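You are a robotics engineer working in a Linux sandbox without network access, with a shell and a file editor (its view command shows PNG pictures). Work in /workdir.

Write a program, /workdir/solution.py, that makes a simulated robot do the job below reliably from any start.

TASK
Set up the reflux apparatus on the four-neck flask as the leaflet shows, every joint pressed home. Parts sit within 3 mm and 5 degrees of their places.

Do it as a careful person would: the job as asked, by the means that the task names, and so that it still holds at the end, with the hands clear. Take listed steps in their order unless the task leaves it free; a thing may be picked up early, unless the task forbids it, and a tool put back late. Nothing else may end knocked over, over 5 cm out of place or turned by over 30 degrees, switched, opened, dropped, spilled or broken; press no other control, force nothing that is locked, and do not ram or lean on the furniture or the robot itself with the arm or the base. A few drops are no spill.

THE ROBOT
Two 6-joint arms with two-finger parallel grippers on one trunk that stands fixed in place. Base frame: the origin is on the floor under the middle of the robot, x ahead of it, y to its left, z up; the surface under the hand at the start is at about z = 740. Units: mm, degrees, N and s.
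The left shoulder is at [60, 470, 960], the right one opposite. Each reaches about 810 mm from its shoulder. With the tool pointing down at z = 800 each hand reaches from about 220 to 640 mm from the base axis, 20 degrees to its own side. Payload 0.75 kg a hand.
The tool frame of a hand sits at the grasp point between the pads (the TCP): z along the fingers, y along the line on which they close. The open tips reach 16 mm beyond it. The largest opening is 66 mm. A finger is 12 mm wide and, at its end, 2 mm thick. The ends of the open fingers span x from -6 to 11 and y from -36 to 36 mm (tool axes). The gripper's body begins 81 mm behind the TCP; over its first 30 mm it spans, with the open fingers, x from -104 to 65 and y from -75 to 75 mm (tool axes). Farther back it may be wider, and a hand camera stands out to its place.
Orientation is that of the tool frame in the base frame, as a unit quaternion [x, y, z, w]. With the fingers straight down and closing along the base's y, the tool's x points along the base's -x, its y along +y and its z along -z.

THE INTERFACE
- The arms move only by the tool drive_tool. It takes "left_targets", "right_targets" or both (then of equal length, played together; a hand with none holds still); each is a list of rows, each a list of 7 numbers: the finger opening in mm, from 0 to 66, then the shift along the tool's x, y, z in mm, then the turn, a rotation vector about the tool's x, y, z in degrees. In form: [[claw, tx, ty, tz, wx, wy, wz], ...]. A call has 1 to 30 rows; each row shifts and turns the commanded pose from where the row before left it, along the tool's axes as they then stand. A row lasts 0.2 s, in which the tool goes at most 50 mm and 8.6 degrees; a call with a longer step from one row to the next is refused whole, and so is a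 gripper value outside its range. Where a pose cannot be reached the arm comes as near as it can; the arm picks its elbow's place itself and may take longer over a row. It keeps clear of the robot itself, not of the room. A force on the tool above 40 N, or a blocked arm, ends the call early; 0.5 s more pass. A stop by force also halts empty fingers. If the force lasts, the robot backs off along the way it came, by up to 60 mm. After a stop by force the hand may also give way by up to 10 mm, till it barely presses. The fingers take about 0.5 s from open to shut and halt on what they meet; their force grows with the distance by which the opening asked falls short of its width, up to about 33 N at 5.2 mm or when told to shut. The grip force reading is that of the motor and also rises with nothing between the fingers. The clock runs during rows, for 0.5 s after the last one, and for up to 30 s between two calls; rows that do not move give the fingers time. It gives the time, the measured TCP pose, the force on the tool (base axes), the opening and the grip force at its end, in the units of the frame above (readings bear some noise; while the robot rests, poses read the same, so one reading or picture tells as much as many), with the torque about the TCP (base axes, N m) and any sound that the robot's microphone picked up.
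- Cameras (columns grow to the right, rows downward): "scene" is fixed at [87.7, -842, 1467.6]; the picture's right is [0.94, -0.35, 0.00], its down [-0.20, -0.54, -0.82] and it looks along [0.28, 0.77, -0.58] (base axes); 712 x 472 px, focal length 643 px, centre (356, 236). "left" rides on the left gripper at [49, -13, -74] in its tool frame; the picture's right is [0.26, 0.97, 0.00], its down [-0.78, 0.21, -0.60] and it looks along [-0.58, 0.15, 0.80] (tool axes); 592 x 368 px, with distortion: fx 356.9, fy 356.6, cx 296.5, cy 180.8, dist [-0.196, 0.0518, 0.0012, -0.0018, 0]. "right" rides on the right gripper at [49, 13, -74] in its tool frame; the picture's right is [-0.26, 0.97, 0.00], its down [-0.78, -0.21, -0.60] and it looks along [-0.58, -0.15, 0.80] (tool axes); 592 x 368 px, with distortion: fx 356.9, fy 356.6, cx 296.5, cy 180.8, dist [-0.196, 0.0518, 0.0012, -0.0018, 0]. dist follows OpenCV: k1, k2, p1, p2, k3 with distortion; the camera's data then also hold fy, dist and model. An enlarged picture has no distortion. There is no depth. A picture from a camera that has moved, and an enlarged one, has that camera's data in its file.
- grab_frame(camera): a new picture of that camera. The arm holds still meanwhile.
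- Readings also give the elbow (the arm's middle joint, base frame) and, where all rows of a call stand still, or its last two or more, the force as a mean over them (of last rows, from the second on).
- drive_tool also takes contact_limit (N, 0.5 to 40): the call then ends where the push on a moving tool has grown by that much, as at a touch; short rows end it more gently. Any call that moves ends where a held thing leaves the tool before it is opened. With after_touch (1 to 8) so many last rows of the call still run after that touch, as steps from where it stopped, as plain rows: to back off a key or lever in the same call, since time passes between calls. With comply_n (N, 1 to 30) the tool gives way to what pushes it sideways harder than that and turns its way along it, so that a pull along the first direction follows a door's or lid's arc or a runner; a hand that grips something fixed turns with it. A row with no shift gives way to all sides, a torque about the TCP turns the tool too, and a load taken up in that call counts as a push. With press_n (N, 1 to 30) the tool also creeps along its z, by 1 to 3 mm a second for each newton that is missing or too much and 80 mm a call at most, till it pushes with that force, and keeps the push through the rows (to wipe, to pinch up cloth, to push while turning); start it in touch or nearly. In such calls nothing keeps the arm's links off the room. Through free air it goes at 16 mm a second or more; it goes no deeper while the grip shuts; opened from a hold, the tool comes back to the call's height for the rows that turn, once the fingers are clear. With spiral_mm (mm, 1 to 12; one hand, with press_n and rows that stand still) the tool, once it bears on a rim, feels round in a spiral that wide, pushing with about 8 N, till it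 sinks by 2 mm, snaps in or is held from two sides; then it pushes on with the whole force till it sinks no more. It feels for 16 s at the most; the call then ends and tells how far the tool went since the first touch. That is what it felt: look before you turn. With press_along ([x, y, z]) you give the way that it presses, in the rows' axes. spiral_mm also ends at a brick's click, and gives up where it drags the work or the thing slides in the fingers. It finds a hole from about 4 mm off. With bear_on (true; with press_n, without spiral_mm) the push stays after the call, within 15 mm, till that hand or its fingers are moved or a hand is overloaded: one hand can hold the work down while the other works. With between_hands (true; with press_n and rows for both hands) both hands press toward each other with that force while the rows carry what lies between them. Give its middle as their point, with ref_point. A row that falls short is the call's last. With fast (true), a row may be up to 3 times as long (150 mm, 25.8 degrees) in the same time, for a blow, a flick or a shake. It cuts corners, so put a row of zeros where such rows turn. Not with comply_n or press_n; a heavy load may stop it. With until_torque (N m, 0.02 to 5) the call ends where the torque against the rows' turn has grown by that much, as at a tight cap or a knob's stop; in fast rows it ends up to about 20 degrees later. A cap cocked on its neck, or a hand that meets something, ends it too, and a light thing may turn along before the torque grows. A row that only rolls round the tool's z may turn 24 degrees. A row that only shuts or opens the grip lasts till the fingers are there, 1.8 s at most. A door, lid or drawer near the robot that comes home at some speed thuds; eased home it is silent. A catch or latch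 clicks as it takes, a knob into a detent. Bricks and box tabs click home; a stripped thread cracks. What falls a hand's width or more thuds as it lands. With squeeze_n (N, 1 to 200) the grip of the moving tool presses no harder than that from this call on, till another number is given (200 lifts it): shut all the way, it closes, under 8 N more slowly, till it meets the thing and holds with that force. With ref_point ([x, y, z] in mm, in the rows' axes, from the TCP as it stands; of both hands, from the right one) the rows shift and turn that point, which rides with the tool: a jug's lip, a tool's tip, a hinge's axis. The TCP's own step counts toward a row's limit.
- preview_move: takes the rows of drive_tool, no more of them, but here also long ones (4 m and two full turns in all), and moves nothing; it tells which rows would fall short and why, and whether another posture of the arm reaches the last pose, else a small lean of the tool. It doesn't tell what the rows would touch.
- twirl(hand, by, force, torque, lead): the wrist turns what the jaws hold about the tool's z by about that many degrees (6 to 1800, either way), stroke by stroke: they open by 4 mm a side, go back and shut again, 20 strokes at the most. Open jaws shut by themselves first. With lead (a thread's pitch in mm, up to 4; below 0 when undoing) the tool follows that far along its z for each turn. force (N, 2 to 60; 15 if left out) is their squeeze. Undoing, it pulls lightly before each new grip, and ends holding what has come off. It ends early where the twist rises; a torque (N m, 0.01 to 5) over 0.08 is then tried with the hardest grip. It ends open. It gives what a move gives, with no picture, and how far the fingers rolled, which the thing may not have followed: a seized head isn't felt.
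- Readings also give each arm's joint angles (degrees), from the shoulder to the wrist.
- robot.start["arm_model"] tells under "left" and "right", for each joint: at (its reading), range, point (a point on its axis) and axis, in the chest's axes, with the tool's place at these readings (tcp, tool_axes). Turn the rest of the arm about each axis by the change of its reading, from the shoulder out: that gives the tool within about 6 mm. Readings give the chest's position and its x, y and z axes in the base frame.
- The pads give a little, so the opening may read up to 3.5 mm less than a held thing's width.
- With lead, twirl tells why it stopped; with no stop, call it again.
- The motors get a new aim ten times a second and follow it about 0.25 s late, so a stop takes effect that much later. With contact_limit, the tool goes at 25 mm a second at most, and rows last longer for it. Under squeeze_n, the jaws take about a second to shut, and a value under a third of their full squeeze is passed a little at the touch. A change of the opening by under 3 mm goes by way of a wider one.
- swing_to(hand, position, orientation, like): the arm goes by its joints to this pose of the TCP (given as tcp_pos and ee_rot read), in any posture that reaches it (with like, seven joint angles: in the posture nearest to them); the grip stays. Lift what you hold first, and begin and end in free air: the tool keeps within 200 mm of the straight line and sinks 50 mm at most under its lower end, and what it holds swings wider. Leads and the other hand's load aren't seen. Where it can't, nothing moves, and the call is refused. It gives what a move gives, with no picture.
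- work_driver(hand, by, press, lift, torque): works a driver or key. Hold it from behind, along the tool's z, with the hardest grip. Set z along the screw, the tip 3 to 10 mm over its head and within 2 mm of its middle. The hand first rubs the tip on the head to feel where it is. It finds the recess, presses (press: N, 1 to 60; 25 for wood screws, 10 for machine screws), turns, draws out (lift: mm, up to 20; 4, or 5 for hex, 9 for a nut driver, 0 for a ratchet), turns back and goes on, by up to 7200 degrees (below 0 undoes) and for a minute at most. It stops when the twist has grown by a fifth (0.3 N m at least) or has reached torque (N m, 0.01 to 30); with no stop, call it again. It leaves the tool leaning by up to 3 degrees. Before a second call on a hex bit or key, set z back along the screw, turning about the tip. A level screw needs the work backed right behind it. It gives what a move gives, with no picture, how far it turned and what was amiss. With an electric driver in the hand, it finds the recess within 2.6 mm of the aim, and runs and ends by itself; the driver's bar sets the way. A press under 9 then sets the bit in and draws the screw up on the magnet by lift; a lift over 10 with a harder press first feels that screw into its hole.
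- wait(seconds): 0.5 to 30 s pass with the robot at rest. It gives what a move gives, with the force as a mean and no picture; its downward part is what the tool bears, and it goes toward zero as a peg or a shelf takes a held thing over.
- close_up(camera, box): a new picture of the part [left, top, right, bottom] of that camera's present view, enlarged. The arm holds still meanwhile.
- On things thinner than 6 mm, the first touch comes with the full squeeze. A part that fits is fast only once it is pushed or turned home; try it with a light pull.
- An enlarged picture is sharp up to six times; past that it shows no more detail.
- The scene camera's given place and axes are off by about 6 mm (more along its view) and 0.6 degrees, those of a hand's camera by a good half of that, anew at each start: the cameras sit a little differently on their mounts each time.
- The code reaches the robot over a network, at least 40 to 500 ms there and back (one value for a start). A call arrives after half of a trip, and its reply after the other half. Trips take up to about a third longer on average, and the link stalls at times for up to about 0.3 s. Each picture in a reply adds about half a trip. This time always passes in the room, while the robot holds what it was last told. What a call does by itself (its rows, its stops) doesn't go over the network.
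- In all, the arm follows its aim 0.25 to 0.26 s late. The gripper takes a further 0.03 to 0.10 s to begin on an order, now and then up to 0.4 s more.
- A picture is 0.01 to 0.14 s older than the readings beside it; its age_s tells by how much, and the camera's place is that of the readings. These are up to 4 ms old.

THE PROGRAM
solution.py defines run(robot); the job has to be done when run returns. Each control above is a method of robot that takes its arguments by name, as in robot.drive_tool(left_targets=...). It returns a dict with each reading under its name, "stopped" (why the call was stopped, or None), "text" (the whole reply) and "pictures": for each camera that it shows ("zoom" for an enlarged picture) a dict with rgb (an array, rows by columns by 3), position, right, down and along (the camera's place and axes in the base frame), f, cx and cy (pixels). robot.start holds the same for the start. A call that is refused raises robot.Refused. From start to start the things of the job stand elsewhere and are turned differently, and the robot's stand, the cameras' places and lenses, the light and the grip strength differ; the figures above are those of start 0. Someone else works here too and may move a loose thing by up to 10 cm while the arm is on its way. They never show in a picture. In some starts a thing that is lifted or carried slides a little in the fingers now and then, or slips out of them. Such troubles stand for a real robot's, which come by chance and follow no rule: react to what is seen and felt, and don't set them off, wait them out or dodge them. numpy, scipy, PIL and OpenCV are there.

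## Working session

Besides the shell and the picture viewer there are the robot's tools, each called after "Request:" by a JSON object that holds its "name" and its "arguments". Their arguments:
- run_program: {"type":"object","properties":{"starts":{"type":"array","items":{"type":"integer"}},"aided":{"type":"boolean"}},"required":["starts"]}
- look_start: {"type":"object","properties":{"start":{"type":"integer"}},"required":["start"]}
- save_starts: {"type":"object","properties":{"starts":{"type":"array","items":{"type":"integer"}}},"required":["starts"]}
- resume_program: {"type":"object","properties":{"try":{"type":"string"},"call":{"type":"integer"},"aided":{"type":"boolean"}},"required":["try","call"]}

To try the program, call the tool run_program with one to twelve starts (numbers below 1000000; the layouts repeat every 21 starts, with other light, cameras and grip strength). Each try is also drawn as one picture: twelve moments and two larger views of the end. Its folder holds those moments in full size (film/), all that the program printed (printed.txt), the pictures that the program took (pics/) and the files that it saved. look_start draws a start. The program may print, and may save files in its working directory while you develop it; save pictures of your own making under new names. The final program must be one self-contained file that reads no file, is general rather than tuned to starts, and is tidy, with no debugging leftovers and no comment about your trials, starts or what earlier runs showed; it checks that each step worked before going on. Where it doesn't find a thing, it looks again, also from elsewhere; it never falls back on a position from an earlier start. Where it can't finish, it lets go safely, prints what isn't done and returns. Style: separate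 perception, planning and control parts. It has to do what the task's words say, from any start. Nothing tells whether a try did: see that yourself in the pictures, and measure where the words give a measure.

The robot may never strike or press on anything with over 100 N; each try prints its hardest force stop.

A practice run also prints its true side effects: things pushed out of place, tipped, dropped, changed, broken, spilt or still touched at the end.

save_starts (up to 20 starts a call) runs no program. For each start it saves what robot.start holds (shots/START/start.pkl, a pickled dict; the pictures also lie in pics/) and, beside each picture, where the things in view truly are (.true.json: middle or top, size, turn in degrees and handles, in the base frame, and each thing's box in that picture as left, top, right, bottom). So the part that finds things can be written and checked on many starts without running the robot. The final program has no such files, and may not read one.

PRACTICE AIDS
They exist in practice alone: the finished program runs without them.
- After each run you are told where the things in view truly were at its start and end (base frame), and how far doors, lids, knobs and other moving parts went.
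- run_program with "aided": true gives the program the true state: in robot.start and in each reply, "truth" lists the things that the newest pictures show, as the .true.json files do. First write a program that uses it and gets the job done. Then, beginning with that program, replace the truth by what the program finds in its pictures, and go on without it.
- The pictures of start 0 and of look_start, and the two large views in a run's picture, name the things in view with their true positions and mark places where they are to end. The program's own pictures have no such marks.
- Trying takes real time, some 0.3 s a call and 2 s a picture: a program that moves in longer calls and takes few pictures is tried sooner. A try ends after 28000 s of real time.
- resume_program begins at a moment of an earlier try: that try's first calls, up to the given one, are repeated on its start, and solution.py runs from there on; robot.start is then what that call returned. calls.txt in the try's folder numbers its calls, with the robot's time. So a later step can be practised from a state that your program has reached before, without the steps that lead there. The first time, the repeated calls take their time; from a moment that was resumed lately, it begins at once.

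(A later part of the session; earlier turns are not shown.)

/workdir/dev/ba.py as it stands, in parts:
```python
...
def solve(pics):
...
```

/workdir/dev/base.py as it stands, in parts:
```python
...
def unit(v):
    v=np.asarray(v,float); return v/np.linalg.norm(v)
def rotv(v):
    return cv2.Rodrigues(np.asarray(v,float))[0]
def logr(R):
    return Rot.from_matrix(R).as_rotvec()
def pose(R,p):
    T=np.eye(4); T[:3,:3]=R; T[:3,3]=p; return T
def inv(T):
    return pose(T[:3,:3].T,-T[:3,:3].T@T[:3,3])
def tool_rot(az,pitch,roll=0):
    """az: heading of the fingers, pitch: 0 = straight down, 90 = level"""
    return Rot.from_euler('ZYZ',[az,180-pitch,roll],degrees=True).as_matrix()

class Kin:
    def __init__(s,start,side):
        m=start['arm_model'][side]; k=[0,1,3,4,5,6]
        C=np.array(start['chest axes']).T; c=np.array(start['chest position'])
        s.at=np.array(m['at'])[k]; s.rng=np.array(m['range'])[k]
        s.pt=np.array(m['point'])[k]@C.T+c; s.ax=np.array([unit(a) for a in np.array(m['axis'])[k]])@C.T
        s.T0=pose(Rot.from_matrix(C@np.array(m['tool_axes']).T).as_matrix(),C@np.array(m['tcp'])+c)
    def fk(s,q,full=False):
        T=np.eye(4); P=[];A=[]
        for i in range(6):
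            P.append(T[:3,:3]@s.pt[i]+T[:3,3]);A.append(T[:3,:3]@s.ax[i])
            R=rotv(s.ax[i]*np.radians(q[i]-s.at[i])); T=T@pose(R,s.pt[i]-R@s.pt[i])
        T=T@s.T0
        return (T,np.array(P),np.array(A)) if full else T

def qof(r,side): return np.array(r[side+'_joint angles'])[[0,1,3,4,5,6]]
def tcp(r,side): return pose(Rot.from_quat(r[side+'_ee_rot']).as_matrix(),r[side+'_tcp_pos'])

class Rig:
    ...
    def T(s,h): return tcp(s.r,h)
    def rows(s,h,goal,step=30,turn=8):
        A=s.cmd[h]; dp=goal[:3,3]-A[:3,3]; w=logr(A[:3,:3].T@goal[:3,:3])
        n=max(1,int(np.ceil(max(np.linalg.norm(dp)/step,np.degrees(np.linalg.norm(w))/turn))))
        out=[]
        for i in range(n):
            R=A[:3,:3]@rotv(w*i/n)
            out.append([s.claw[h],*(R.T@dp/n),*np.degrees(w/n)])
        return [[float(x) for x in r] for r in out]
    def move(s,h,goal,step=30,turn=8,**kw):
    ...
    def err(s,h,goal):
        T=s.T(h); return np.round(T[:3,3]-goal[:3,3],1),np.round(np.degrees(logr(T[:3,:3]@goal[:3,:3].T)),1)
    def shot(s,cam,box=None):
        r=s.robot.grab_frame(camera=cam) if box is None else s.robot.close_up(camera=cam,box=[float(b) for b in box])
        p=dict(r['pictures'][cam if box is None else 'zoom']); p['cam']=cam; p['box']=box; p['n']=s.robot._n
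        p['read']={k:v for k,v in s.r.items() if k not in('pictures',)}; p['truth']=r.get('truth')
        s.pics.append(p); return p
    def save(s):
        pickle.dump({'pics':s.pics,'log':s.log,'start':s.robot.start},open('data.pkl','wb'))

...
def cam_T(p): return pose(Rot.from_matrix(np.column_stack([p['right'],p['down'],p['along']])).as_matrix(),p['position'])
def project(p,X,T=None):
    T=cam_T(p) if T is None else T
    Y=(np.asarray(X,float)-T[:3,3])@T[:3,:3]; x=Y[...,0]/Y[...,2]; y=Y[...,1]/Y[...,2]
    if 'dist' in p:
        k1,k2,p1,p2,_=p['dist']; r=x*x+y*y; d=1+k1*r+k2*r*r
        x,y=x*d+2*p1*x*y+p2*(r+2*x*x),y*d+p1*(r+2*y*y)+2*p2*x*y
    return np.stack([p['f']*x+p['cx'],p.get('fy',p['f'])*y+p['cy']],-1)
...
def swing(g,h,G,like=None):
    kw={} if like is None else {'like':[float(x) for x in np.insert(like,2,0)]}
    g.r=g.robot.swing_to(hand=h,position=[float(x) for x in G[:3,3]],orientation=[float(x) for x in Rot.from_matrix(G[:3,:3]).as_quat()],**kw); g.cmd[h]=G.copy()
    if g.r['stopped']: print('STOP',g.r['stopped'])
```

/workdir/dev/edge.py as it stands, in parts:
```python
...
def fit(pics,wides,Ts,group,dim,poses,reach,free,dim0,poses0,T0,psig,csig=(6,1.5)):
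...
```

View /workdir/tmp/a.png

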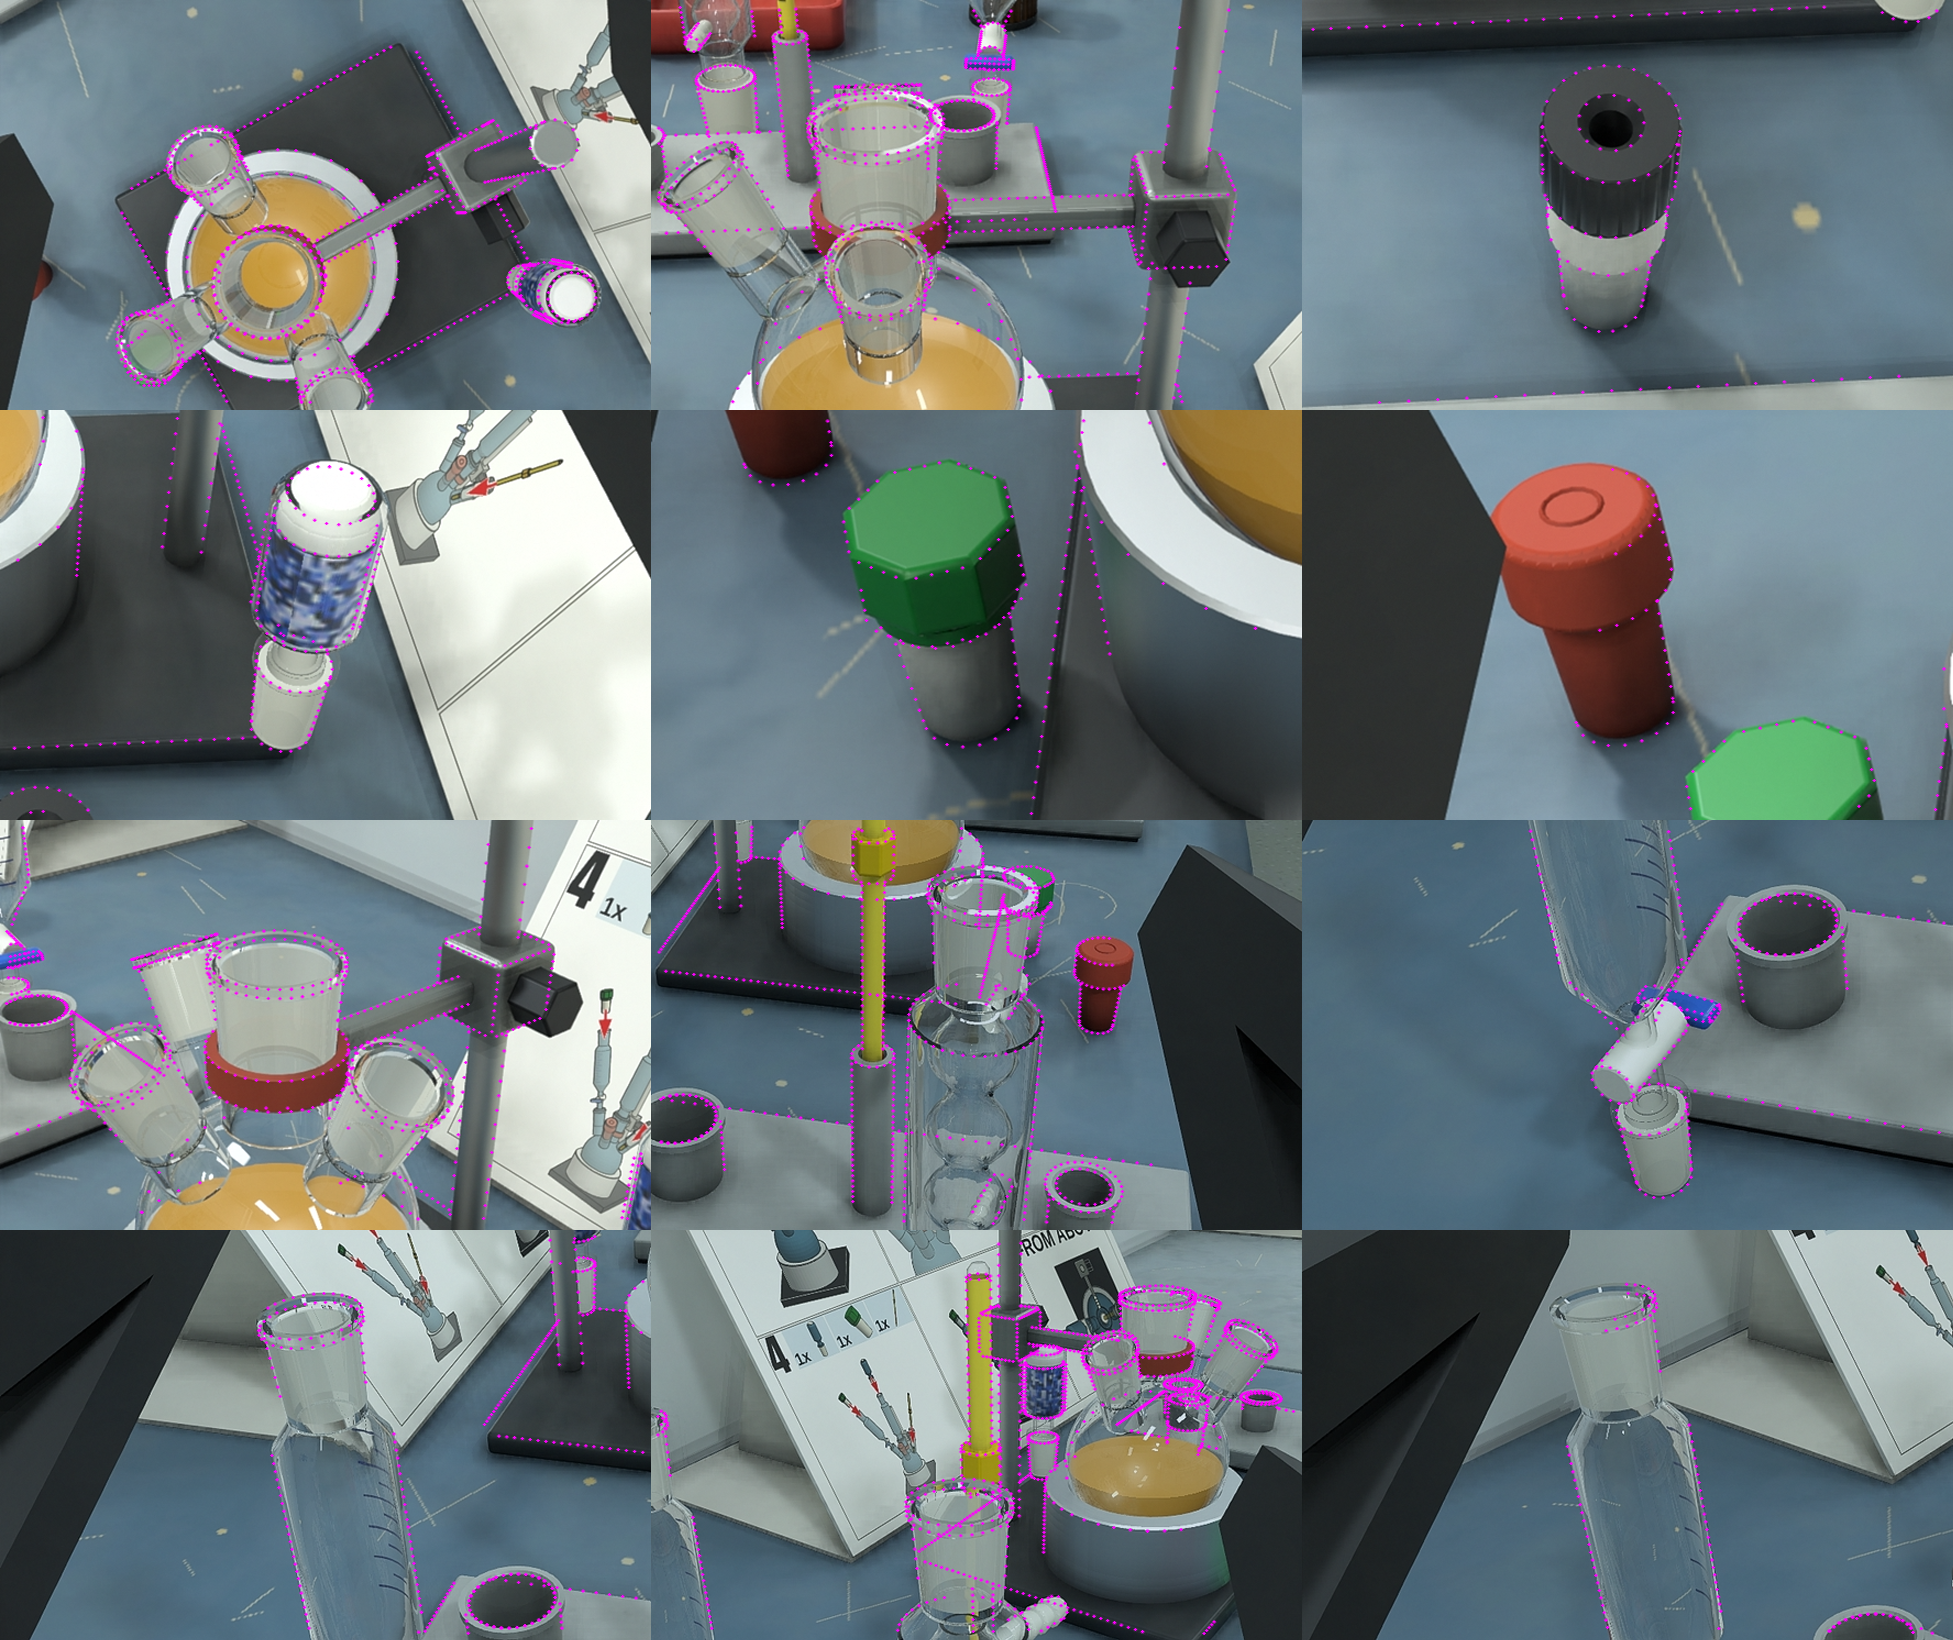

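```bash
cd /workdir; cat > tmp/ef3.py <<'EOF'
import sys; sys.path.insert(0,'/workdir/dev'); sys.path.insert(0,'/workdir')
from edge import *
pics,wides,Ts,group,dim,poses,poses0,T0,psig=pickle.load(open('tmp/ef2.pkl','rb'))
dim.update(UR=18.1,fhz=2.5)
k=[i for i,p in enumerate(pics) if i>=46]
psig={n:[.01]*6 for n in poses}
for reach in (4,3,2.5,2,2,1.5,1.5):
    print(reach,fit([pics[i] for i in k],[wides[i] for i in k],Ts,[group[i] for i in k],dim,poses,reach,[],dict(dim),{n:T.copy() for n,T in poses.items()},[T.copy() for T in Ts],psig,(10,2)),flush=True)
for p in pics: p.pop('lin',None)
pickle.dump((pics,wides,Ts,group,dim,poses,poses0,T0,psig),open('tmp/ef3.pkl','wb'))
EOF
python3 tmp/ef3.py; cat > tmp/fit.py <<'EOF'
import sys; sys.path.insert(0,'/workdir/dev')
from ba import *
from scipy.optimize import least_squares
np.set_printoptions(precision=2,suppress=True,linewidth=200)
pics,wides,Ts,group,*_=pickle.load(open('tmp/ef3.pkl','rb')); st=pickle.load(open('shots/0/start.pkl','rb'))
for p,g in zip(pics,group): p['T']=Ts[g]
p=pics[46];C=cam_T(p);print('scene',p['T'][:3,3]-C[:3,3],np.degrees(logr(p['T'][:3,:3]@C[:3,:3].T)))
for h in ('right','left'):
    k=Kin(st,h); P=[p for p in pics if p['cam']==h and p['box'] is None]
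    for p in P:
        q=qof(p['read'],h); F,Pt,Ax=k.fk(q,True); p['F']=F;p['Pt']=Pt;p['Ax']=Ax;p['C']=cam_T(p)
        com=[(Pt[1]+Pt[2])/2,(Pt[2]+Pt[4])/2,(Pt[4]+F[:3,3])/2+F[:3,:3]@[-15,0,0]]; ms=[.8,.7,.9]; first=[1,3,5]
        p['tau']=np.array([sum(m*np.cross(c-Pt[i],[0,0,-9.8e-3])@Ax[i] for c,m,f in zip(com,ms,first) if i<=f) for i in range(6)])
    def model(x,p):
        q=qof(p['read'],h); tau=p['tau']
        E=k.fk(q+x[:6]+x[12:18]*tau+x[24:30]*np.tanh(tau/.05))@inv(p['F'])
        return pose(rotv(np.radians(x[21:24])),x[18:21])@E@p['C']@pose(rotv(np.radians(x[9:12])),x[6:9])
    e=1e-3
    for name,sg in (('offs+mount',[3]*6+[3]*3+[.4]*3+[e]*18),('+sag',[3]*6+[3]*3+[.4]*3+[1]*6+[e]*12),('+lash',[3]*6+[3]*3+[.4]*3+[1]*6+[e]*6+[1]*6),('+base',[3]*6+[3]*3+[.4]*3+[1]*6+[10]*3+[2]*3+[e]*6),('+mountfree',[3]*6+[10]*3+[4]*3+[1]*6+[10]*3+[2]*3+[1]*6)):
        def res(x):
            r=[]
            for p in P:
                M=model(x,p); T=p['T']; pt=np.array([0,0,350,1]); r.append(np.r_[((M-T)@pt)[:3],np.degrees(logr(M[:3,:3]@T[:3,:3].T))*3])
            return np.array(r)
        s=least_squares(lambda x:np.r_[res(x).ravel()*2,x/sg],np.zeros(30),loss='soft_l1')
        print(h,name,'med',1.48*np.median(abs(res(s.x)),0)/[1,1,1,3,3,3],'rms',np.sqrt((res(s.x)**2).mean(0))/[1,1,1,3,3,3],'\n   ',*s.x.reshape(5,6))
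EOF
python3 tmp/fit.py
```

```text
4 (77225, np.float64(0.9167074961645347))
3 (74200, np.float64(0.7207376123576985))
2.5 (71764, np.float64(0.6278630926575068))
2 (68577, np.float64(0.5498527886524371))
2 (68933, np.float64(0.5411484713964878))
1.5 (67365, np.float64(0.5011683267111937))
1.5 (67527, np.float64(0.49196485847617244))
scene [-1.95 -6.64 -4.42] [ 0.32 -0.16  0.05]
right offs+mount med [2.43 0.66 1.64 0.25 0.27 0.15] rms [1.85 1.22 2.02 0.31 0.76 0.37] 
    [ 0.35  0.01 -0.32 -1.37  1.37 -0.53] [ 3.41 -2.97  7.72 -0.51  0.07  0.02] [ 0. -0. -0.  0.  0. -0.] [ 0.  0.  0. -0.  0.  0.] [-0.  0. -0.  0. -0. -0.]
right +sag med [2.3  1.   0.95 0.19 0.41 0.14] rms [1.89 1.13 1.64 0.31 0.74 0.37] 
    [ 0.35  0.68 -0.47 -1.35  1.5  -0.52] [ 2.91 -2.34  6.87 -0.39  0.14  0.07] [ 0.   -0.07 -0.03  0.14  0.   -0.48] [ 0. -0.  0. -0.  0.  0.] [-0.  0. -0.  0. -0. -0.]
right +lash med [1.77 0.8  0.85 0.21 0.41 0.18] rms [1.79 0.99 1.71 0.32 0.72 0.38] 
    [ 0.34  0.63 -0.51 -1.24  1.49 -0.41] [ 2.97 -2.42  6.77 -0.36  0.12  0.06] [ 0.   -0.07 -0.01 -0.12  0.13  0.11] [ 0.  0.  0. -0.  0.  0.] [ 0.    0.07 -0.06  0.24 -0.05 -0.3 ]
right +base med [2.07 0.78 0.88 0.24 0.44 0.13] rms [1.58 1.1  1.53 0.31 0.62 0.37] 
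    [ 1.18  0.17 -0.15 -1.25  1.41 -0.53] [ 1.97 -0.77  9.29 -0.14  0.27  0.16] [-0.   -0.08 -0.05  0.13 -0.18 -0.23] [-2.75 -8.78  2.24 -0.52  0.62 -0.68] [ 0.  0. -0.  0. -0. -0.]
right +mountfree med [1.43 0.67 0.88 0.24 0.46 0.14] rms [1.53 0.98 1.54 0.33 0.59 0.37] 
    [ 1.22  0.14 -0.28 -1.21  1.44 -0.84] [ 2.24 -0.77  9.05 -0.14  0.02  0.39] [-0.   -0.08 -0.02 -0.22  0.03  0.22] [-3.23 -7.5   2.35 -0.48  0.69 -0.8 ] [-0.    0.02 -0.03  0.22 -0.1  -0.24]
left offs+mount med [2.52 3.35 2.99 0.35 0.45 0.24] rms [2.49 2.67 4.07 0.46 0.59 0.31] 
    [ 0.78  0.77 -0.47 -2.95  1.1  -2.75] [-3.8  -0.82 -4.88 -0.11 -0.03  0.1 ] [ 0.  0. -0. -0.  0. -0.] [-0. -0.  0.  0. -0. -0.] [-0.  0. -0. -0.  0. -0.]
left +sag med [2.17 2.37 2.34 0.29 0.48 0.29] rms [2.37 2.71 3.89 0.46 0.58 0.33] 
    [ 0.78  0.76  0.37 -3.    1.38 -2.71] [-3.64 -0.86 -3.28 -0.27 -0.02  0.1 ] [-0.    0.02 -0.33 -0.65  0.05  0.13] [-0. -0.  0.  0. -0.  0.] [-0.  0.  0.  0.  0.  0.]
left +lash med [2.17 2.36 2.31 0.29 0.48 0.29] rms [2.37 2.71 3.88 0.46 0.57 0.34] 
    [ 0.77  0.67  0.34 -2.99  1.38 -2.75] [-3.62 -0.93 -3.2  -0.28 -0.02  0.11] [ 0.    0.02 -0.34 -0.65  0.06  0.02] [-0. -0.  0.  0. -0.  0.] [-0.    0.07  0.04  0.    0.    0.09]
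left +base med [2.21 1.74 2.43 0.32 0.46 0.27] rms [2.35 2.5  3.85 0.44 0.58 0.33] 
    [ 0.92  0.72  0.55 -2.87  1.09 -2.91] [-3.22  0.06  1.38  0.16 -0.03  0.08] [ 0.    0.01 -0.3   0.08  0.4  -0.  ] [-1.58  3.99  6.51  0.31  0.18  0.28] [ 0.  0.  0. -0.  0.  0.]
left +mountfree med [2.28 1.68 2.43 0.34 0.46 0.27] rms [2.33 2.51 3.84 0.44 0.58 0.33] 
    [ 0.92  0.64  0.5  -2.87  1.07 -0.72] [-1.44 -0.08  1.64  0.19 -1.33  1.83] [ 0.    0.01 -0.29  0.14  0.43 -0.02] [-1.5   4.14  6.9   0.31  0.17  0.26] [ 0.    0.07  0.05 -0.    0.01  0.01]
```

```bash
cd /workdir; cat > solution.py <<'EOF'
import sys
sys.path.insert(0,'/workdir/dev')
from base import *
def run(robot):
    g=Rig(robot); S=robot.start['pictures']['scene']
    g.move('left',pose(tool_rot(0,0),[250,520,1120]))
    h='right'; P=np.array([520,-330,1170.]); v=unit(S['position']-P); z=unit(np.cross([0,0,1],v)); z=z if z[0]>0 else -z
    u=np.cross(z,v)
    for name,x,claw in (('x',v,66),('x',v,0),('-x',-v,66),('y',u,66),('-y',-u,30),('d',unit(u+v),66)):
        R=np.column_stack([x,np.cross(z,x),z]); g.claw[h]=claw
        try: swing(g,h,pose(R,P))
        except robot.Refused as e: print(name,e); continue
        g.move(h,g.cmd[h]); g.move(h,g.cmd[h]); print(name,*g.err(h,pose(R,P)),qof(g.r,h),g.r['right_grip_width'])
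        c=project(S,P-z*90); p=g.shot('scene',[max(0,c[0]-150),max(0,c[1]-100),c[0]+150,c[1]+100]); p['name']=name
    for claw in (66,45,25,0):
        g.claw[h]=claw; g.move(h,g.cmd[h]); g.move(h,g.cmd[h]); g.shot(h)['name']=claw
    g.save()
EOF
python3 - <<'EOF'
import pickle
for s in (4,16,18,5): print(pickle.load(open(f'/workdir/shots/{s}/start.pkl','rb'))['pictures']['scene']['along'])
EOF
```

```text
[ 0.4087  0.7347 -0.5415]
[ 0.3733  0.5577 -0.7414]
[ 0.364   0.5675 -0.7385]
[ 0.2674  0.7711 -0.5778]
```

Request:
{"name": "run_program", "arguments": {"starts": [4], "aided": true}}

```text
start 4: the program ran to its end; ended at 43 s after 37 calls; force stops 0; side effects: none; picture: runs/007_start4/film.png
truly, at the start (base frame, mm): red septum middle [407.0, -75.0, 761.0], turned 94.0 degrees; thermometer adapter middle [349.0, -247.0, 769.0], turned -124.0 degrees; dropping funnel middle [532.0, 364.0, 757.0], turned -100.0 degrees; bulb condenser middle [337.0, 73.0, 834.0], turned 124.0 degrees; yellow thermometer middle [467.0, 298.0, 861.0], turned -91.0 degrees; green stopper middle [549.0, -227.0, 762.0], turned 131.0 degrees; drying tube middle [328.0, -2.0, 783.0], turned 100.0 degrees; glassware holder middle [388.0, -185.0, 759.0], turned -85.0 degrees; glassware holder middle [467.0, 298.0, 782.0], turned -92.0 degrees
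truly, at the end (base frame, mm): red septum middle [407.0, -75.0, 761.0], turned 94.0 degrees; thermometer adapter middle [349.0, -247.0, 769.0], turned -124.0 degrees; dropping funnel middle [532.0, 364.0, 757.0], turned -100.0 degrees; bulb condenser middle [337.0, 73.0, 834.0], turned 124.0 degrees; yellow thermometer middle [467.0, 298.0, 861.0], turned -91.0 degrees; green stopper middle [549.0, -227.0, 762.0], turned 131.0 degrees; drying tube middle [328.0, -2.0, 783.0], turned 100.0 degrees; clamp knob middle [350.0, 630.0, 754.0], turned -90.0 degrees; scrap tray middle [365.0, 495.0, 754.0], turned -90.0 degrees; filter hood middle [500.0, 590.0, 784.0], turned -90.0 degrees; clogged cartridge middle [520.0, 480.0, 770.0], turned -90.0 degrees
x [  3.    6.5 -14.9] [-0.4  1.6  0.1] [ 41.5  12.5  93.3 -91.6  80.9 -16.1] 66.2
x [  2.7   5.6 -14.6] [-0.6  1.7  0. ] [ 41.4  12.3  93.5 -91.7  80.8 -16.3] 0.0
-x [  2.5   5.2 -14.9] [-0.8  1.8  0.3] [ 41.4  12.2  93.8 -91.7  80.5 163.6] 66.1
y [  2.1   4.1 -14.1] [-0.6  1.5  0.2] [ 41.4  12.1  93.8 -91.9  80.7  74. ] 66.1
-y [  2.    3.9 -13.7] [-0.7  1.5  0.2] [  41.3   12.    93.9  -92.    80.7 -106.2] 29.8
d [  1.9   3.4 -13.4] [-1.   1.7  0.2] [ 41.3  12.   93.9 -91.9  80.8  28.5] 65.8
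```

```bash
cd /workdir; cat > tmp/rect2.py <<'EOF'
import sys; sys.path.insert(0,'/workdir/dev')
from base import *
D=pickle.load(open('runs/007_start4/data.pkl','rb')); ims=[]
for p in D['pics'][:6]:
    T=tcp(p['read'],'right'); s=2; n=p['name']; u=T[:3,1] if 'x' in n else T[:3,0] if 'y' in n else unit(np.cross(T[:3,2],p['position']-T[:3,3]))
    vv,zz=np.meshgrid(np.arange(130,-130,-1/s),np.arange(-280,40,1/s),indexing='ij')
    uv=(project(p,T[:3,3]+vv[...,None]*u+zz[...,None]*T[:3,2])-.5).astype('f4')
    im=cv2.remap(p['rgb'][...,::-1].copy(),uv[...,0],uv[...,1],cv2.INTER_CUBIC); im=(255*(im/255)**.55).astype('u1'); o=im.copy()
    for z in range(-280,40,20): X=(z+280)*s; cv2.line(o,(X,0),(X,600),(0,0,255) if z%100==0 else (255,255,0),1); cv2.putText(im,str(z),(X-10,12),0,.35,(0,0,0),1)
    for v in range(-120,130,20): Y=(130-v)*s; cv2.line(o,(0,Y),(700,Y),(0,0,255) if v%100==0 else (255,255,0),1); cv2.putText(im,str(v),(610,Y),0,.35,(0,0,0),1)
    im=cv2.addWeighted(im,.75,o,.25,0); cv2.putText(im,n,(5,40),0,1,(0,255,255),2); ims.append(im)
cv2.imwrite('tmp/a.png',np.vstack([np.hstack(ims[:3]),np.hstack(ims[3:]),cv2.resize(np.hstack([(255*(p['rgb'][...,::-1]/255)**.55).astype('u1') for p in D['pics'][6:]]),(1920,298))]))
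EOF
python3 tmp/rect2.py
```

```text
(no output)
```

View /workdir/tmp/a.png

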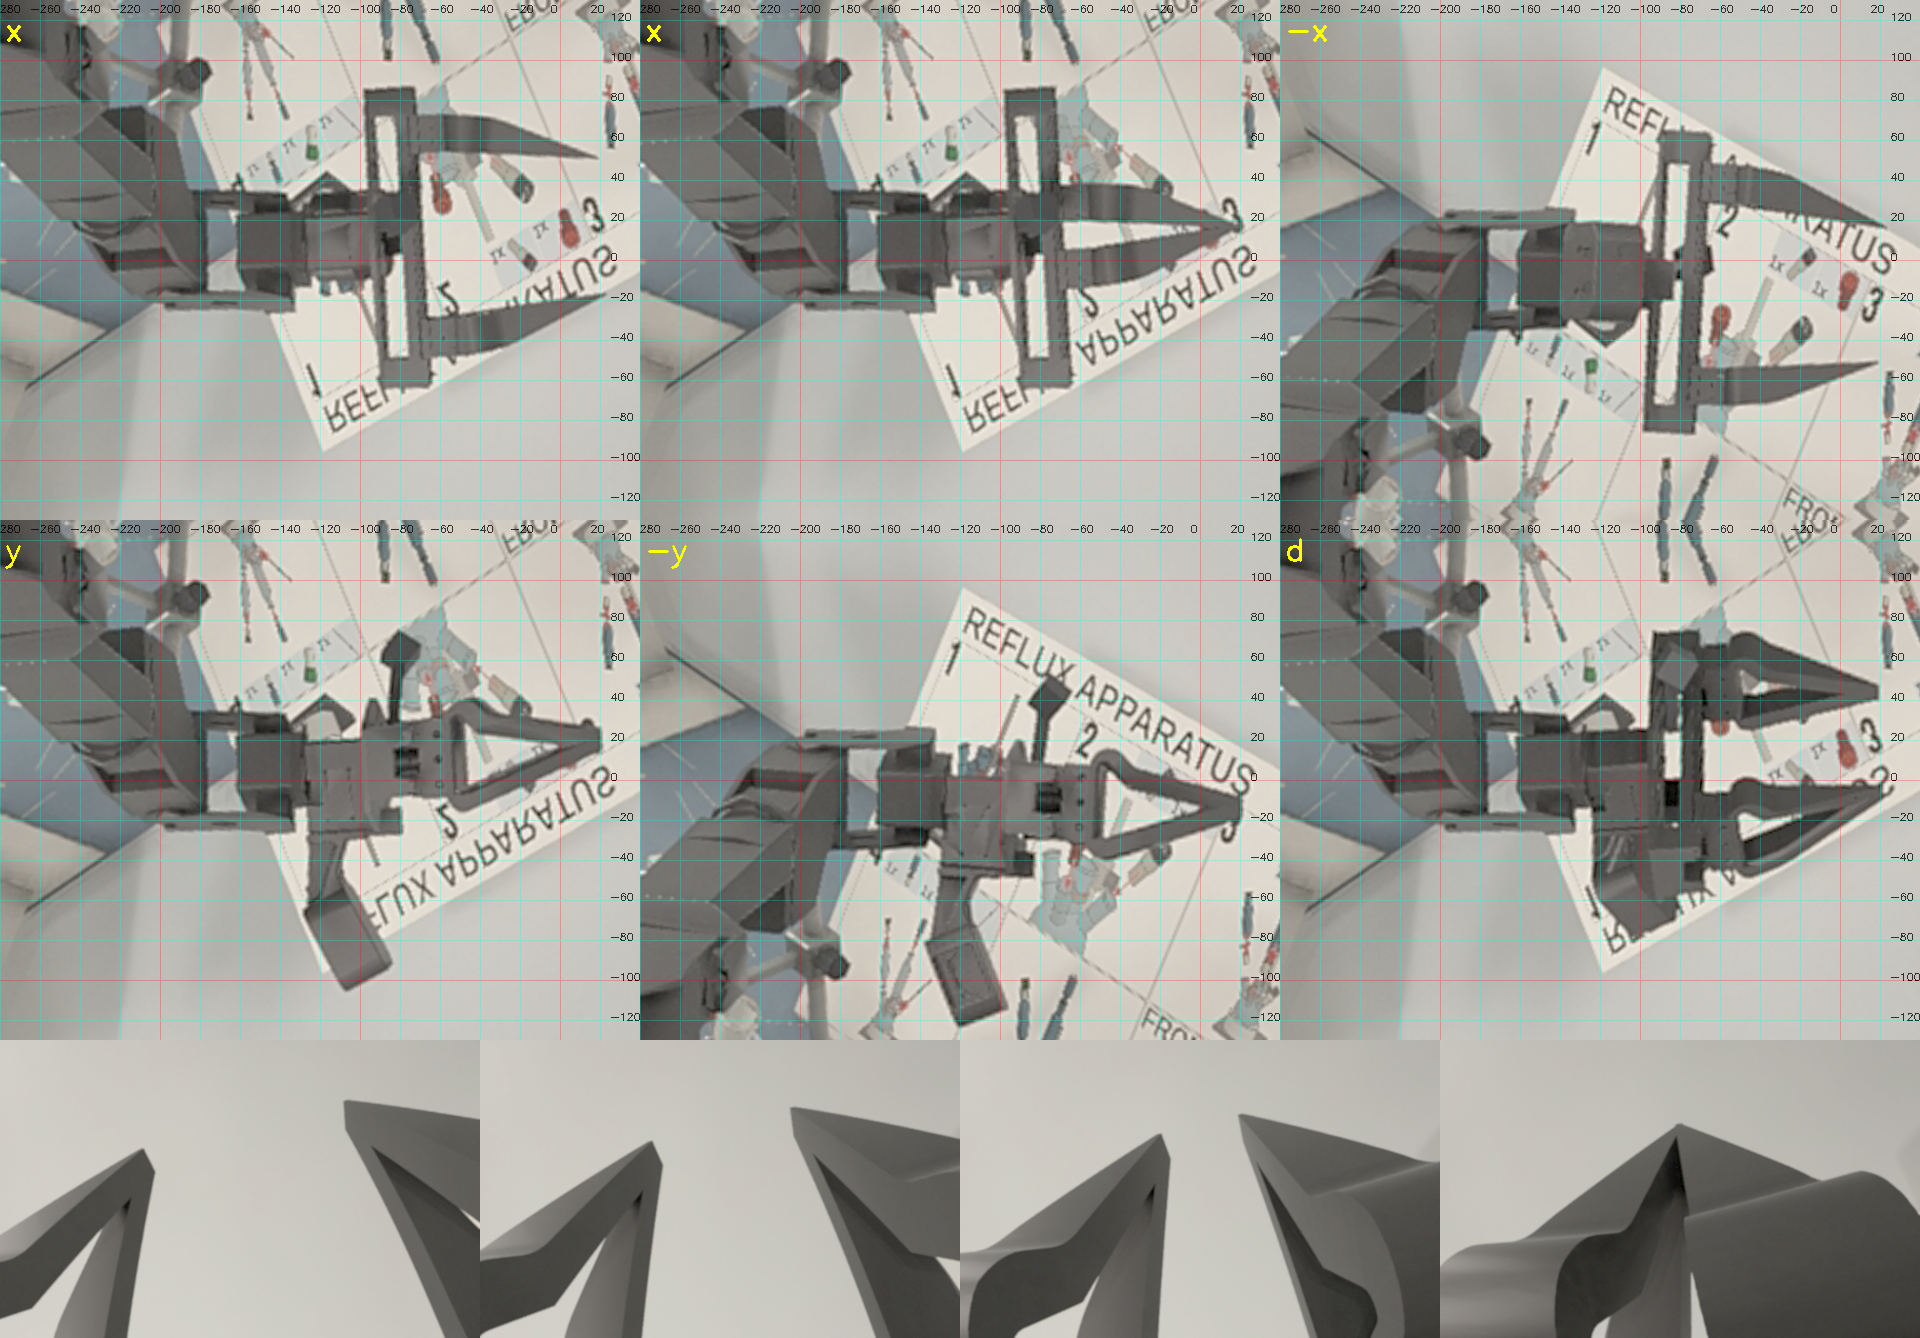

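```bash
cd /workdir; cat > tmp/lag.py <<'EOF'
import sys; sys.path.insert(0,'/workdir/dev')
from base import *
np.set_printoptions(precision=3,suppress=True,linewidth=200)
def ikf(k,T,q):
    q=q.copy()
    for i in range(8):
        F,P,A=k.fk(q,True); e=np.r_[T[:3,3]-F[:3,3],200*logr(T[:3,:3]@F[:3,:3].T)]
        q+=np.degrees(np.linalg.solve(np.c_[np.cross(A,F[:3,3]-P),200*A].T,e))
    return q
D=pickle.load(open('runs/005_start0/data.pkl','rb'))
for h in ('right','left'):
    k=Kin(D['start'],h); rows=[]; prev=None
    for hh,G,r in D['log']:
        if hh!=h: continue
        q=qof(r,h); qm=ikf(k,tcp(r,h),q); qc=ikf(k,G,q)
        if prev is not None and abs(q[4])>15:
            w=logr(G[:3,:3].T@prev[:3,:3]); d=prev[:3,3]-G[:3,3]; n=max(np.linalg.norm(d)/45,np.degrees(np.linalg.norm(w))/8,1)
            dq=qc-ikf(k,pose(G[:3,:3]@rotv(w/n),G[:3,3]+d/n),qc)
            F,Pt,Ax=k.fk(q,True)
            com=[(Pt[1]+Pt[2])/2,(Pt[2]+Pt[4])/2,(Pt[4]+F[:3,3])/2+F[:3,:3]@[-15,0,0]]; ms=[.8,.7,.9]; first=[1,3,5]
            tau=np.array([sum(m*np.cross(c-Pt[i],[0,0,-9.8e-3])@Ax[i] for c,m,f in zip(com,ms,first) if i<=f) for i in range(6)])
            rows.append([qm-qc,dq,tau,qm-q])
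        prev=G
    R=np.array(rows); print(h,'ik-vs-read',R[:,3].std(0))
    for j in range(6):
        A=np.c_[R[:,2,j],np.tanh(R[:,1,j]/.3),np.clip(R[:,1,j],-8,8),np.ones(len(R))]; c=np.linalg.lstsq(A,R[:,0,j],rcond=None)[0]; print(j,c,'res',(A@c-R[:,0,j]).std().round(2),'raw',R[:,0,j].std().round(2),R[:,0,j].mean().round(2))
    if h=='right':
        for j in (0,1,2,4): print(j,[(round(float(a),1),round(float(b),2)) for a,b in sorted(zip(R[:,1,j],R[:,0,j]))])
EOF
python3 tmp/lag.py
```

```text
right ik-vs-read [0.042 0.046 0.074 0.079 0.079 0.097]
0 [ 0.    -0.292  0.022 -0.211] res 0.3 raw 0.36 -0.28
1 [ 0.142 -0.232 -0.097 -0.675] res 0.3 raw 0.54 -0.15
2 [-0.265 -0.208 -0.069  1.308] res 0.42 raw 0.67 0.44
3 [-1.008  0.04  -0.101 -0.016] res 0.52 raw 0.62 0.34
4 [ 0.683 -0.366  0.023  0.02 ] res 0.28 raw 0.41 0.16
5 [-6.13  -0.179 -0.037  0.085] res 0.49 raw 0.64 -0.07
0 [(-12.8, -0.06), (-10.9, 0.13), (-10.5, 0.54), (-8.7, -0.37), (-5.2, -0.43), (-4.7, -0.25), (-2.1, 0.43), (-1.3, 0.19), (-0.5, -0.4), (-0.4, 0.01), (-0.4, 0.05), (-0.1, -0.16), (0.4, -1.02), (0.7, -0.71), (0.7, -0.06), (1.3, -0.34), (1.3, -0.97), (1.7, -0.53), (1.9, -0.09), (2.0, -0.63), (2.2, -0.87), (2.5, -0.28), (2.6, -0.48), (3.6, -0.16), (3.6, -0.13), (4.2, -0.45), (4.3, -0.1), (4.4, -0.73), (4.9, -0.2), (5.0, -0.19), (12.4, -0.37)]
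1 [(-7.2, 0.54), (-3.8, -0.26), (-3.4, 0.8), (-2.5, 0.36), (-2.5, -0.05), (-2.1, 0.04), (-1.8, -0.09), (-1.7, 0.81), (-1.7, -0.6), (-1.4, 0.48), (-1.3, -0.28), (-0.5, 1.02), (-0.4, 0.57), (0.2, 0.37), (0.5, -0.3), (0.6, -0.21), (1.7, -0.4), (2.0, -0.5), (2.2, -0.26), (3.1, -0.69), (3.3, 0.17), (5.2, -0.55), (5.6, -0.08), (5.6, -0.79), (5.7, -0.84), (6.7, -0.62), (7.1, -0.89), (7.2, -0.47), (8.2, -0.94), (8.6, -0.76), (15.8, -0.32)]
2 [(-27.1, 0.86), (-14.0, 1.57), (-12.7, 1.39), (-10.3, 1.72), (-9.9, 1.49), (-9.8, 0.73), (-9.4, 0.92), (-8.3, -0.04), (-7.6, 1.2), (-5.3, 1.51), (-5.1, -0.25), (-4.4, 0.51), (-4.1, 0.96), (-4.0, 0.39), (-1.1, 0.36), (-0.7, 0.84), (-0.3, 0.77), (-0.0, -0.06), (0.3, 0.13), (0.5, 0.18), (0.7, 0.19), (1.0, 0.23), (1.0, -0.84), (1.1, -0.28), (1.3, 0.24), (2.6, -0.23), (2.6, -0.17), (3.2, 0.02), (3.6, -0.32), (3.7, 0.12), (8.6, -0.58)]
4 [(-9.7, 0.02), (-8.2, 0.58), (-4.8, 0.5), (-3.6, 0.93), (-2.9, 0.46), (-2.8, 0.92), (-2.7, 1.01), (-2.6, 0.82), (-1.7, 0.26), (-1.5, -0.33), (-1.1, 0.39), (0.0, 0.28), (0.2, -0.03), (0.4, 0.08), (1.7, 0.04), (1.8, 0.58), (2.2, 0.09), (3.1, -0.01), (4.0, 0.07), (4.4, -0.47), (5.6, -0.45), (5.8, -0.53), (6.4, -0.2), (7.0, 0.0), (7.0, 0.04), (7.1, -0.04), (7.2, -0.04), (7.8, -0.15), (9.7, 0.27), (10.5, -0.36), (13.5, 0.16)]
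left ik-vs-read [0.046 0.049 0.093 0.075 0.08  0.078]
0 [ 0.    -0.216  0.022 -0.115] res 0.21 raw 0.25 -0.19
1 [-0.023 -0.302 -0.058  0.123] res 0.46 raw 0.73 -0.21
2 [-0.513 -0.214 -0.086  2.478] res 0.79 raw 1.02 0.7
3 [-0.639 -0.032 -0.063  0.098] res 0.36 raw 0.43 0.29
4 [ 0.326  0.159 -0.074 -0.253] res 0.43 raw 0.47 -0.29
5 [-1.521  0.071 -0.069 -0.214] res 0.38 raw 0.54 -0.26
```

```bash
mkdir -p /workdir/src; cd /workdir; cat > src/10_geometry.py <<'EOF'
# --------------------------------------------------------------------------
# Geometry
# --------------------------------------------------------------------------
X_AXIS, Y_AXIS, UP = np.eye(3)
TABLE = 740.0
HANDS = ('left', 'right')


def norm(v):
    return np.linalg.norm(v, axis=-1)


def unit(v):
    v = np.asarray(v, float)
    return v / np.maximum(norm(v), 1e-12)[..., None]


def rotation(vector):
    """Rotation matrices from rotation vectors in degrees."""
    return Rotation.from_rotvec(np.array(vector, float), degrees=True).as_matrix()


def turn_of(matrix):
    """Rotation vectors in degrees from rotation matrices."""
    return Rotation.from_matrix(np.array(matrix)).as_rotvec(degrees=True)


def about(axis, degrees):
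    """Rotations about coordinate axis 0, 1 or 2."""
    angle = np.radians(degrees)
    matrix = np.zeros(np.shape(angle) + (3, 3))
    i, j = (axis + 1) % 3, (axis + 2) % 3
    matrix[..., axis, axis] = 1
    matrix[..., i, i] = matrix[..., j, j] = np.cos(angle)
    matrix[..., j, i] = np.sin(angle)
    matrix[..., i, j] = -np.sin(angle)
    return matrix


def pose(matrix=np.eye(3), place=(0, 0, 0)):
    matrix, place = np.asarray(matrix, float), np.asarray(place, float)
    result = np.zeros(np.broadcast_shapes(matrix.shape[:-2], place.shape[:-1]) + (4, 4))
    result[..., :3, :3], result[..., :3, 3], result[..., 3, 3] = matrix, place, 1
    return result


def inverse(frame):
    back = np.swapaxes(frame[..., :3, :3], -1, -2)
    return pose(back, -(back @ frame[..., :3, 3:])[..., 0])


def carry(frame, points):
    """Points given in one or many frames, in the axes that the frames are given in."""
    points = np.asarray(points, float)
    if points.ndim == 1:
        return frame[..., :3, :3] @ points + frame[..., :3, 3]
    return points @ np.swapaxes(frame[..., :3, :3], -1, -2) + frame[..., None, :3, 3]


def shifted(frame, shift):
    return pose(frame[..., :3, :3], frame[..., :3, 3] + shift)


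def nudged(frame, step):
    """The frame shifted by step[:3] and turned about its origin by step[3:], in base axes."""
    return pose(rotation(step[3:]) @ frame[:3, :3], frame[:3, 3] + step[:3])


def gap(start, end):
    """The step that nudges the frame start onto the frame end."""
    return np.r_[end[:3, 3] - start[:3, 3], turn_of(end[:3, :3] @ start[:3, :3].T)]


def upright(x, y, z, yaw):
    return pose(about(2, yaw), (x, y, z))


def heading(vector):
    return np.degrees(np.arctan2(vector[..., 1], vector[..., 0]))


def angle_between(a, b):
    return np.degrees(np.arccos(np.clip((unit(a) * unit(b)).sum(-1), -1, 1)))


def wrapped(degrees):
    return (degrees + 180) % 360 - 180


def frame_along(origin, axis, side=(0.31, 0.52, 0.13)):
    """A frame with its z along axis and its y as near to side as can be."""
    z = unit(axis)
    x = unit(np.cross(side, z))
    return pose(np.column_stack([x, np.cross(z, x), z]), origin)
EOF
cat > src/20_kinematics.py <<'EOF'
class Kinematics:
    """One arm's geometry. Joint angles are six, in degrees, signed as on the right arm."""

    def __init__(self, start, hand):
        model = start['arm_model'][hand]
        chest = pose(np.transpose(start['chest axes']), start['chest position'])
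        used = [0, 1, 3, 4, 5, 6]
        self.signs = np.array([-1, 1, 1, -1, 1, -1]) if hand == 'left' else np.ones(6)
        points = carry(chest, np.array(model['point'])[used])
        self.shoulder, elbow, wrist = points[1], points[2], points[4]
        self.upper, self.fore = norm(elbow - self.shoulder), norm(wrist - elbow)
        self.hand = norm(carry(chest, model['tcp']) - wrist)
        self.crank = np.degrees(np.arctan2(60, 300))
        self.low, self.high = np.array(model['range'], float)[used].T

    def joints(self, reply, hand):
        return np.array(reply[hand + '_joint angles'])[[0, 1, 3, 4, 5, 6]] * self.signs

    def chain(self, q):
        """The elbow's and the wrist's places and the tool's pose."""
        q = np.asarray(q, float)
        waist = about(2, q[..., 0])
        elbow = self.shoulder + self.upper * (waist @ about(1, q[..., 1] + self.crank))[..., 2]
        forearm = waist @ about(1, q[..., 1] + q[..., 2])
        wrist = elbow + self.fore * forearm[..., 2]
        tool = forearm @ about(2, q[..., 3]) @ about(1, q[..., 4]) @ about(2, q[..., 5])
        return elbow, wrist, pose(tool, wrist + self.hand * tool[..., 2])

    def forward(self, q):
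        return self.chain(q)[2]

    def postures(self, tool):
        """Both wrist postures for tool poses, shape (..., 2, 6); NaN out of reach."""
        reach = tool[..., :3, 3] - self.hand * tool[..., :3, 2] - self.shoulder
        span = norm(reach)
        with np.errstate(invalid='ignore'):
            lift = np.arccos((self.upper ** 2 + span ** 2 - self.fore ** 2) / (2 * self.upper * span))
            bend = np.arccos((span ** 2 - self.upper ** 2 - self.fore ** 2) / (2 * self.upper * self.fore))
        q0 = heading(reach)
        q1 = np.degrees(np.arctan2(norm(reach[..., :2]), reach[..., 2]) - lift) - self.crank
        q2 = np.degrees(bend) + self.crank
        rest = np.swapaxes(about(2, q0) @ about(1, q1 + q2), -1, -2) @ tool[..., :3, :3]
        q3 = heading(rest[..., 2])
        q4 = np.degrees(np.arctan2(norm(rest[..., :2, 2]), rest[..., 2, 2]))
        q5 = np.degrees(np.arctan2(rest[..., 2, 1], -rest[..., 2, 0]))
        return np.stack([np.stack([q0, q1, q2, q3, q4, q5], -1),
                         np.stack([q0, q1, q2, wrapped(q3 + 180), -q4, wrapped(q5 + 180)], -1)], -2)

    def nearest(self, tool, q):
        """The postures for tool poses that continue q, whatever the joints' ranges."""
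        q = np.asarray(q, float)[..., None, :]
        options = q + wrapped(self.postures(tool) - q)
        second = norm(options[..., 1, :] - q[..., 0, :]) < norm(options[..., 0, :] - q[..., 0, :])
        return np.where(second[..., None], options[..., 1, :], options[..., 0, :])

    def room(self, q):
        """Degrees left to the nearest end of a joint's range; negative out of reach."""
        stretch = np.array([0, 0, 22, 0, 0, 0])
        return np.nan_to_num(np.minimum(q - self.low - stretch, self.high - q).min(-1), nan=-99)

    def loads(self, q):
        """Torques of the arm's own weight on its joints, in N m."""
        elbow, wrist, tool = self.chain(q)
        side = about(2, q[..., 0])[..., 1]
        pitch = (tool[..., :3, :3] @ about(2, -q[..., 5]))[..., 1]
        axes = [UP, side, side, unit(wrist - elbow), pitch, tool[..., :3, 2]]
        pivots = [self.shoulder, self.shoulder, elbow, wrist, wrist, wrist]
        links = [(1, 0.8, (self.shoulder + elbow) / 2), (2, 0.7, (elbow + wrist) / 2),
                 (5, 0.9, carry(tool, (-15, 0, -100)))]
        return np.stack([sum(mass * (np.cross(middle - pivots[j], -0.0098 * UP) * axes[j]).sum(-1)
                             for last, mass, middle in links if j <= last) for j in range(6)], -1)
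EOF
cat > src/00_head.py <<'EOF'
"""Sets up the reflux apparatus on the four-neck flask as the leaflet shows."""
import base64
import itertools
import zlib
from dataclasses import dataclass, field, replace

import cv2
import numpy as np
from scipy.spatial.transform import Rotation
EOF
cat > dev/load.py <<'EOF'
import glob,pickle,sys,time,os,json
def source(upto='99'):
    return [f for f in sorted(glob.glob('/workdir/src/*.py')) if os.path.basename(f)[:2]<=upto]
for _f in source(os.environ.get('UPTO','99')): exec(compile(open(_f).read(),_f,'exec'),globals())
np.set_printoptions(precision=2,suppress=True,linewidth=200)
EOF
cat > solution.py <<'EOF'
import sys
sys.path.insert(0,'/workdir/dev')
from load import *
def run(robot):
    log=[]
    h='right'; k=Kinematics(robot.start,h); r=robot.start
    def T(r): return pose(Rotation.from_quat(r[h+'_ee_rot']).as_matrix(),r[h+'_tcp_pos'])
    print(gap(k.forward(k.joints(r,h)),T(r)))
    robot.drive_tool(left_targets=[[66,0,45,0,0,0,0]]*8)
    def go(qs,cur):
        rows=[]
        for q in qs:
            A=k.forward(cur);B=k.forward(q);d=inverse(A)@B; rows.append([66.,*map(float,d[:3,3]),*map(float,turn_of(d[:3,:3]))]); cur=q
        r=robot.drive_tool(right_targets=rows); return r,k.nearest(T(r),cur)
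    for q0 in ([30,15,70,10,70,130],[30,-15,110,60,60,80],[45,30,55,-60,-50,0]):
        q0=np.array(q0,float); G=k.forward(q0); print('pose',G[:3,3],k.loads(q0))
        robot.swing_to(hand=h,position=list(map(float,G[:3,3])),orientation=list(map(float,Rotation.from_matrix(G[:3,:3]).as_quat())),like=list(map(float,np.insert(q0*k.signs,2,0))))
        cur=q0
        for a in (0,0,1,2,2.3,2.3,2.0,1.7,1.4,1.1,.8,.5,.2,0,-1,-2,-2,-1.7,-1.4,-1.1,-.8,-.5,-.2,0):
            q=q0+a; r,m=go([q],cur); cur=q; print(a,'meas',m-q0,'lag',q-m,r[h+'_ft_force'],r[h+'_moment'])
        r=robot.wait(seconds=3); print('wait',k.nearest(T(r),cur)-q0)
        for pre in (2,-2,2,-2):
            r,m=go([q0+pre,q0+pre],cur); cur=q0+pre
            s=np.sign(pre)
            r,m=go([q0+s*a for a in(-1.2,-1.2,1,1,-.8,-.8,.6,.6,-.4,-.4,.2,.2,0)],cur); cur=q0; print('dither',pre,m-q0,r[h+'_ft_force'])
EOF
```

```text
(no output)
```

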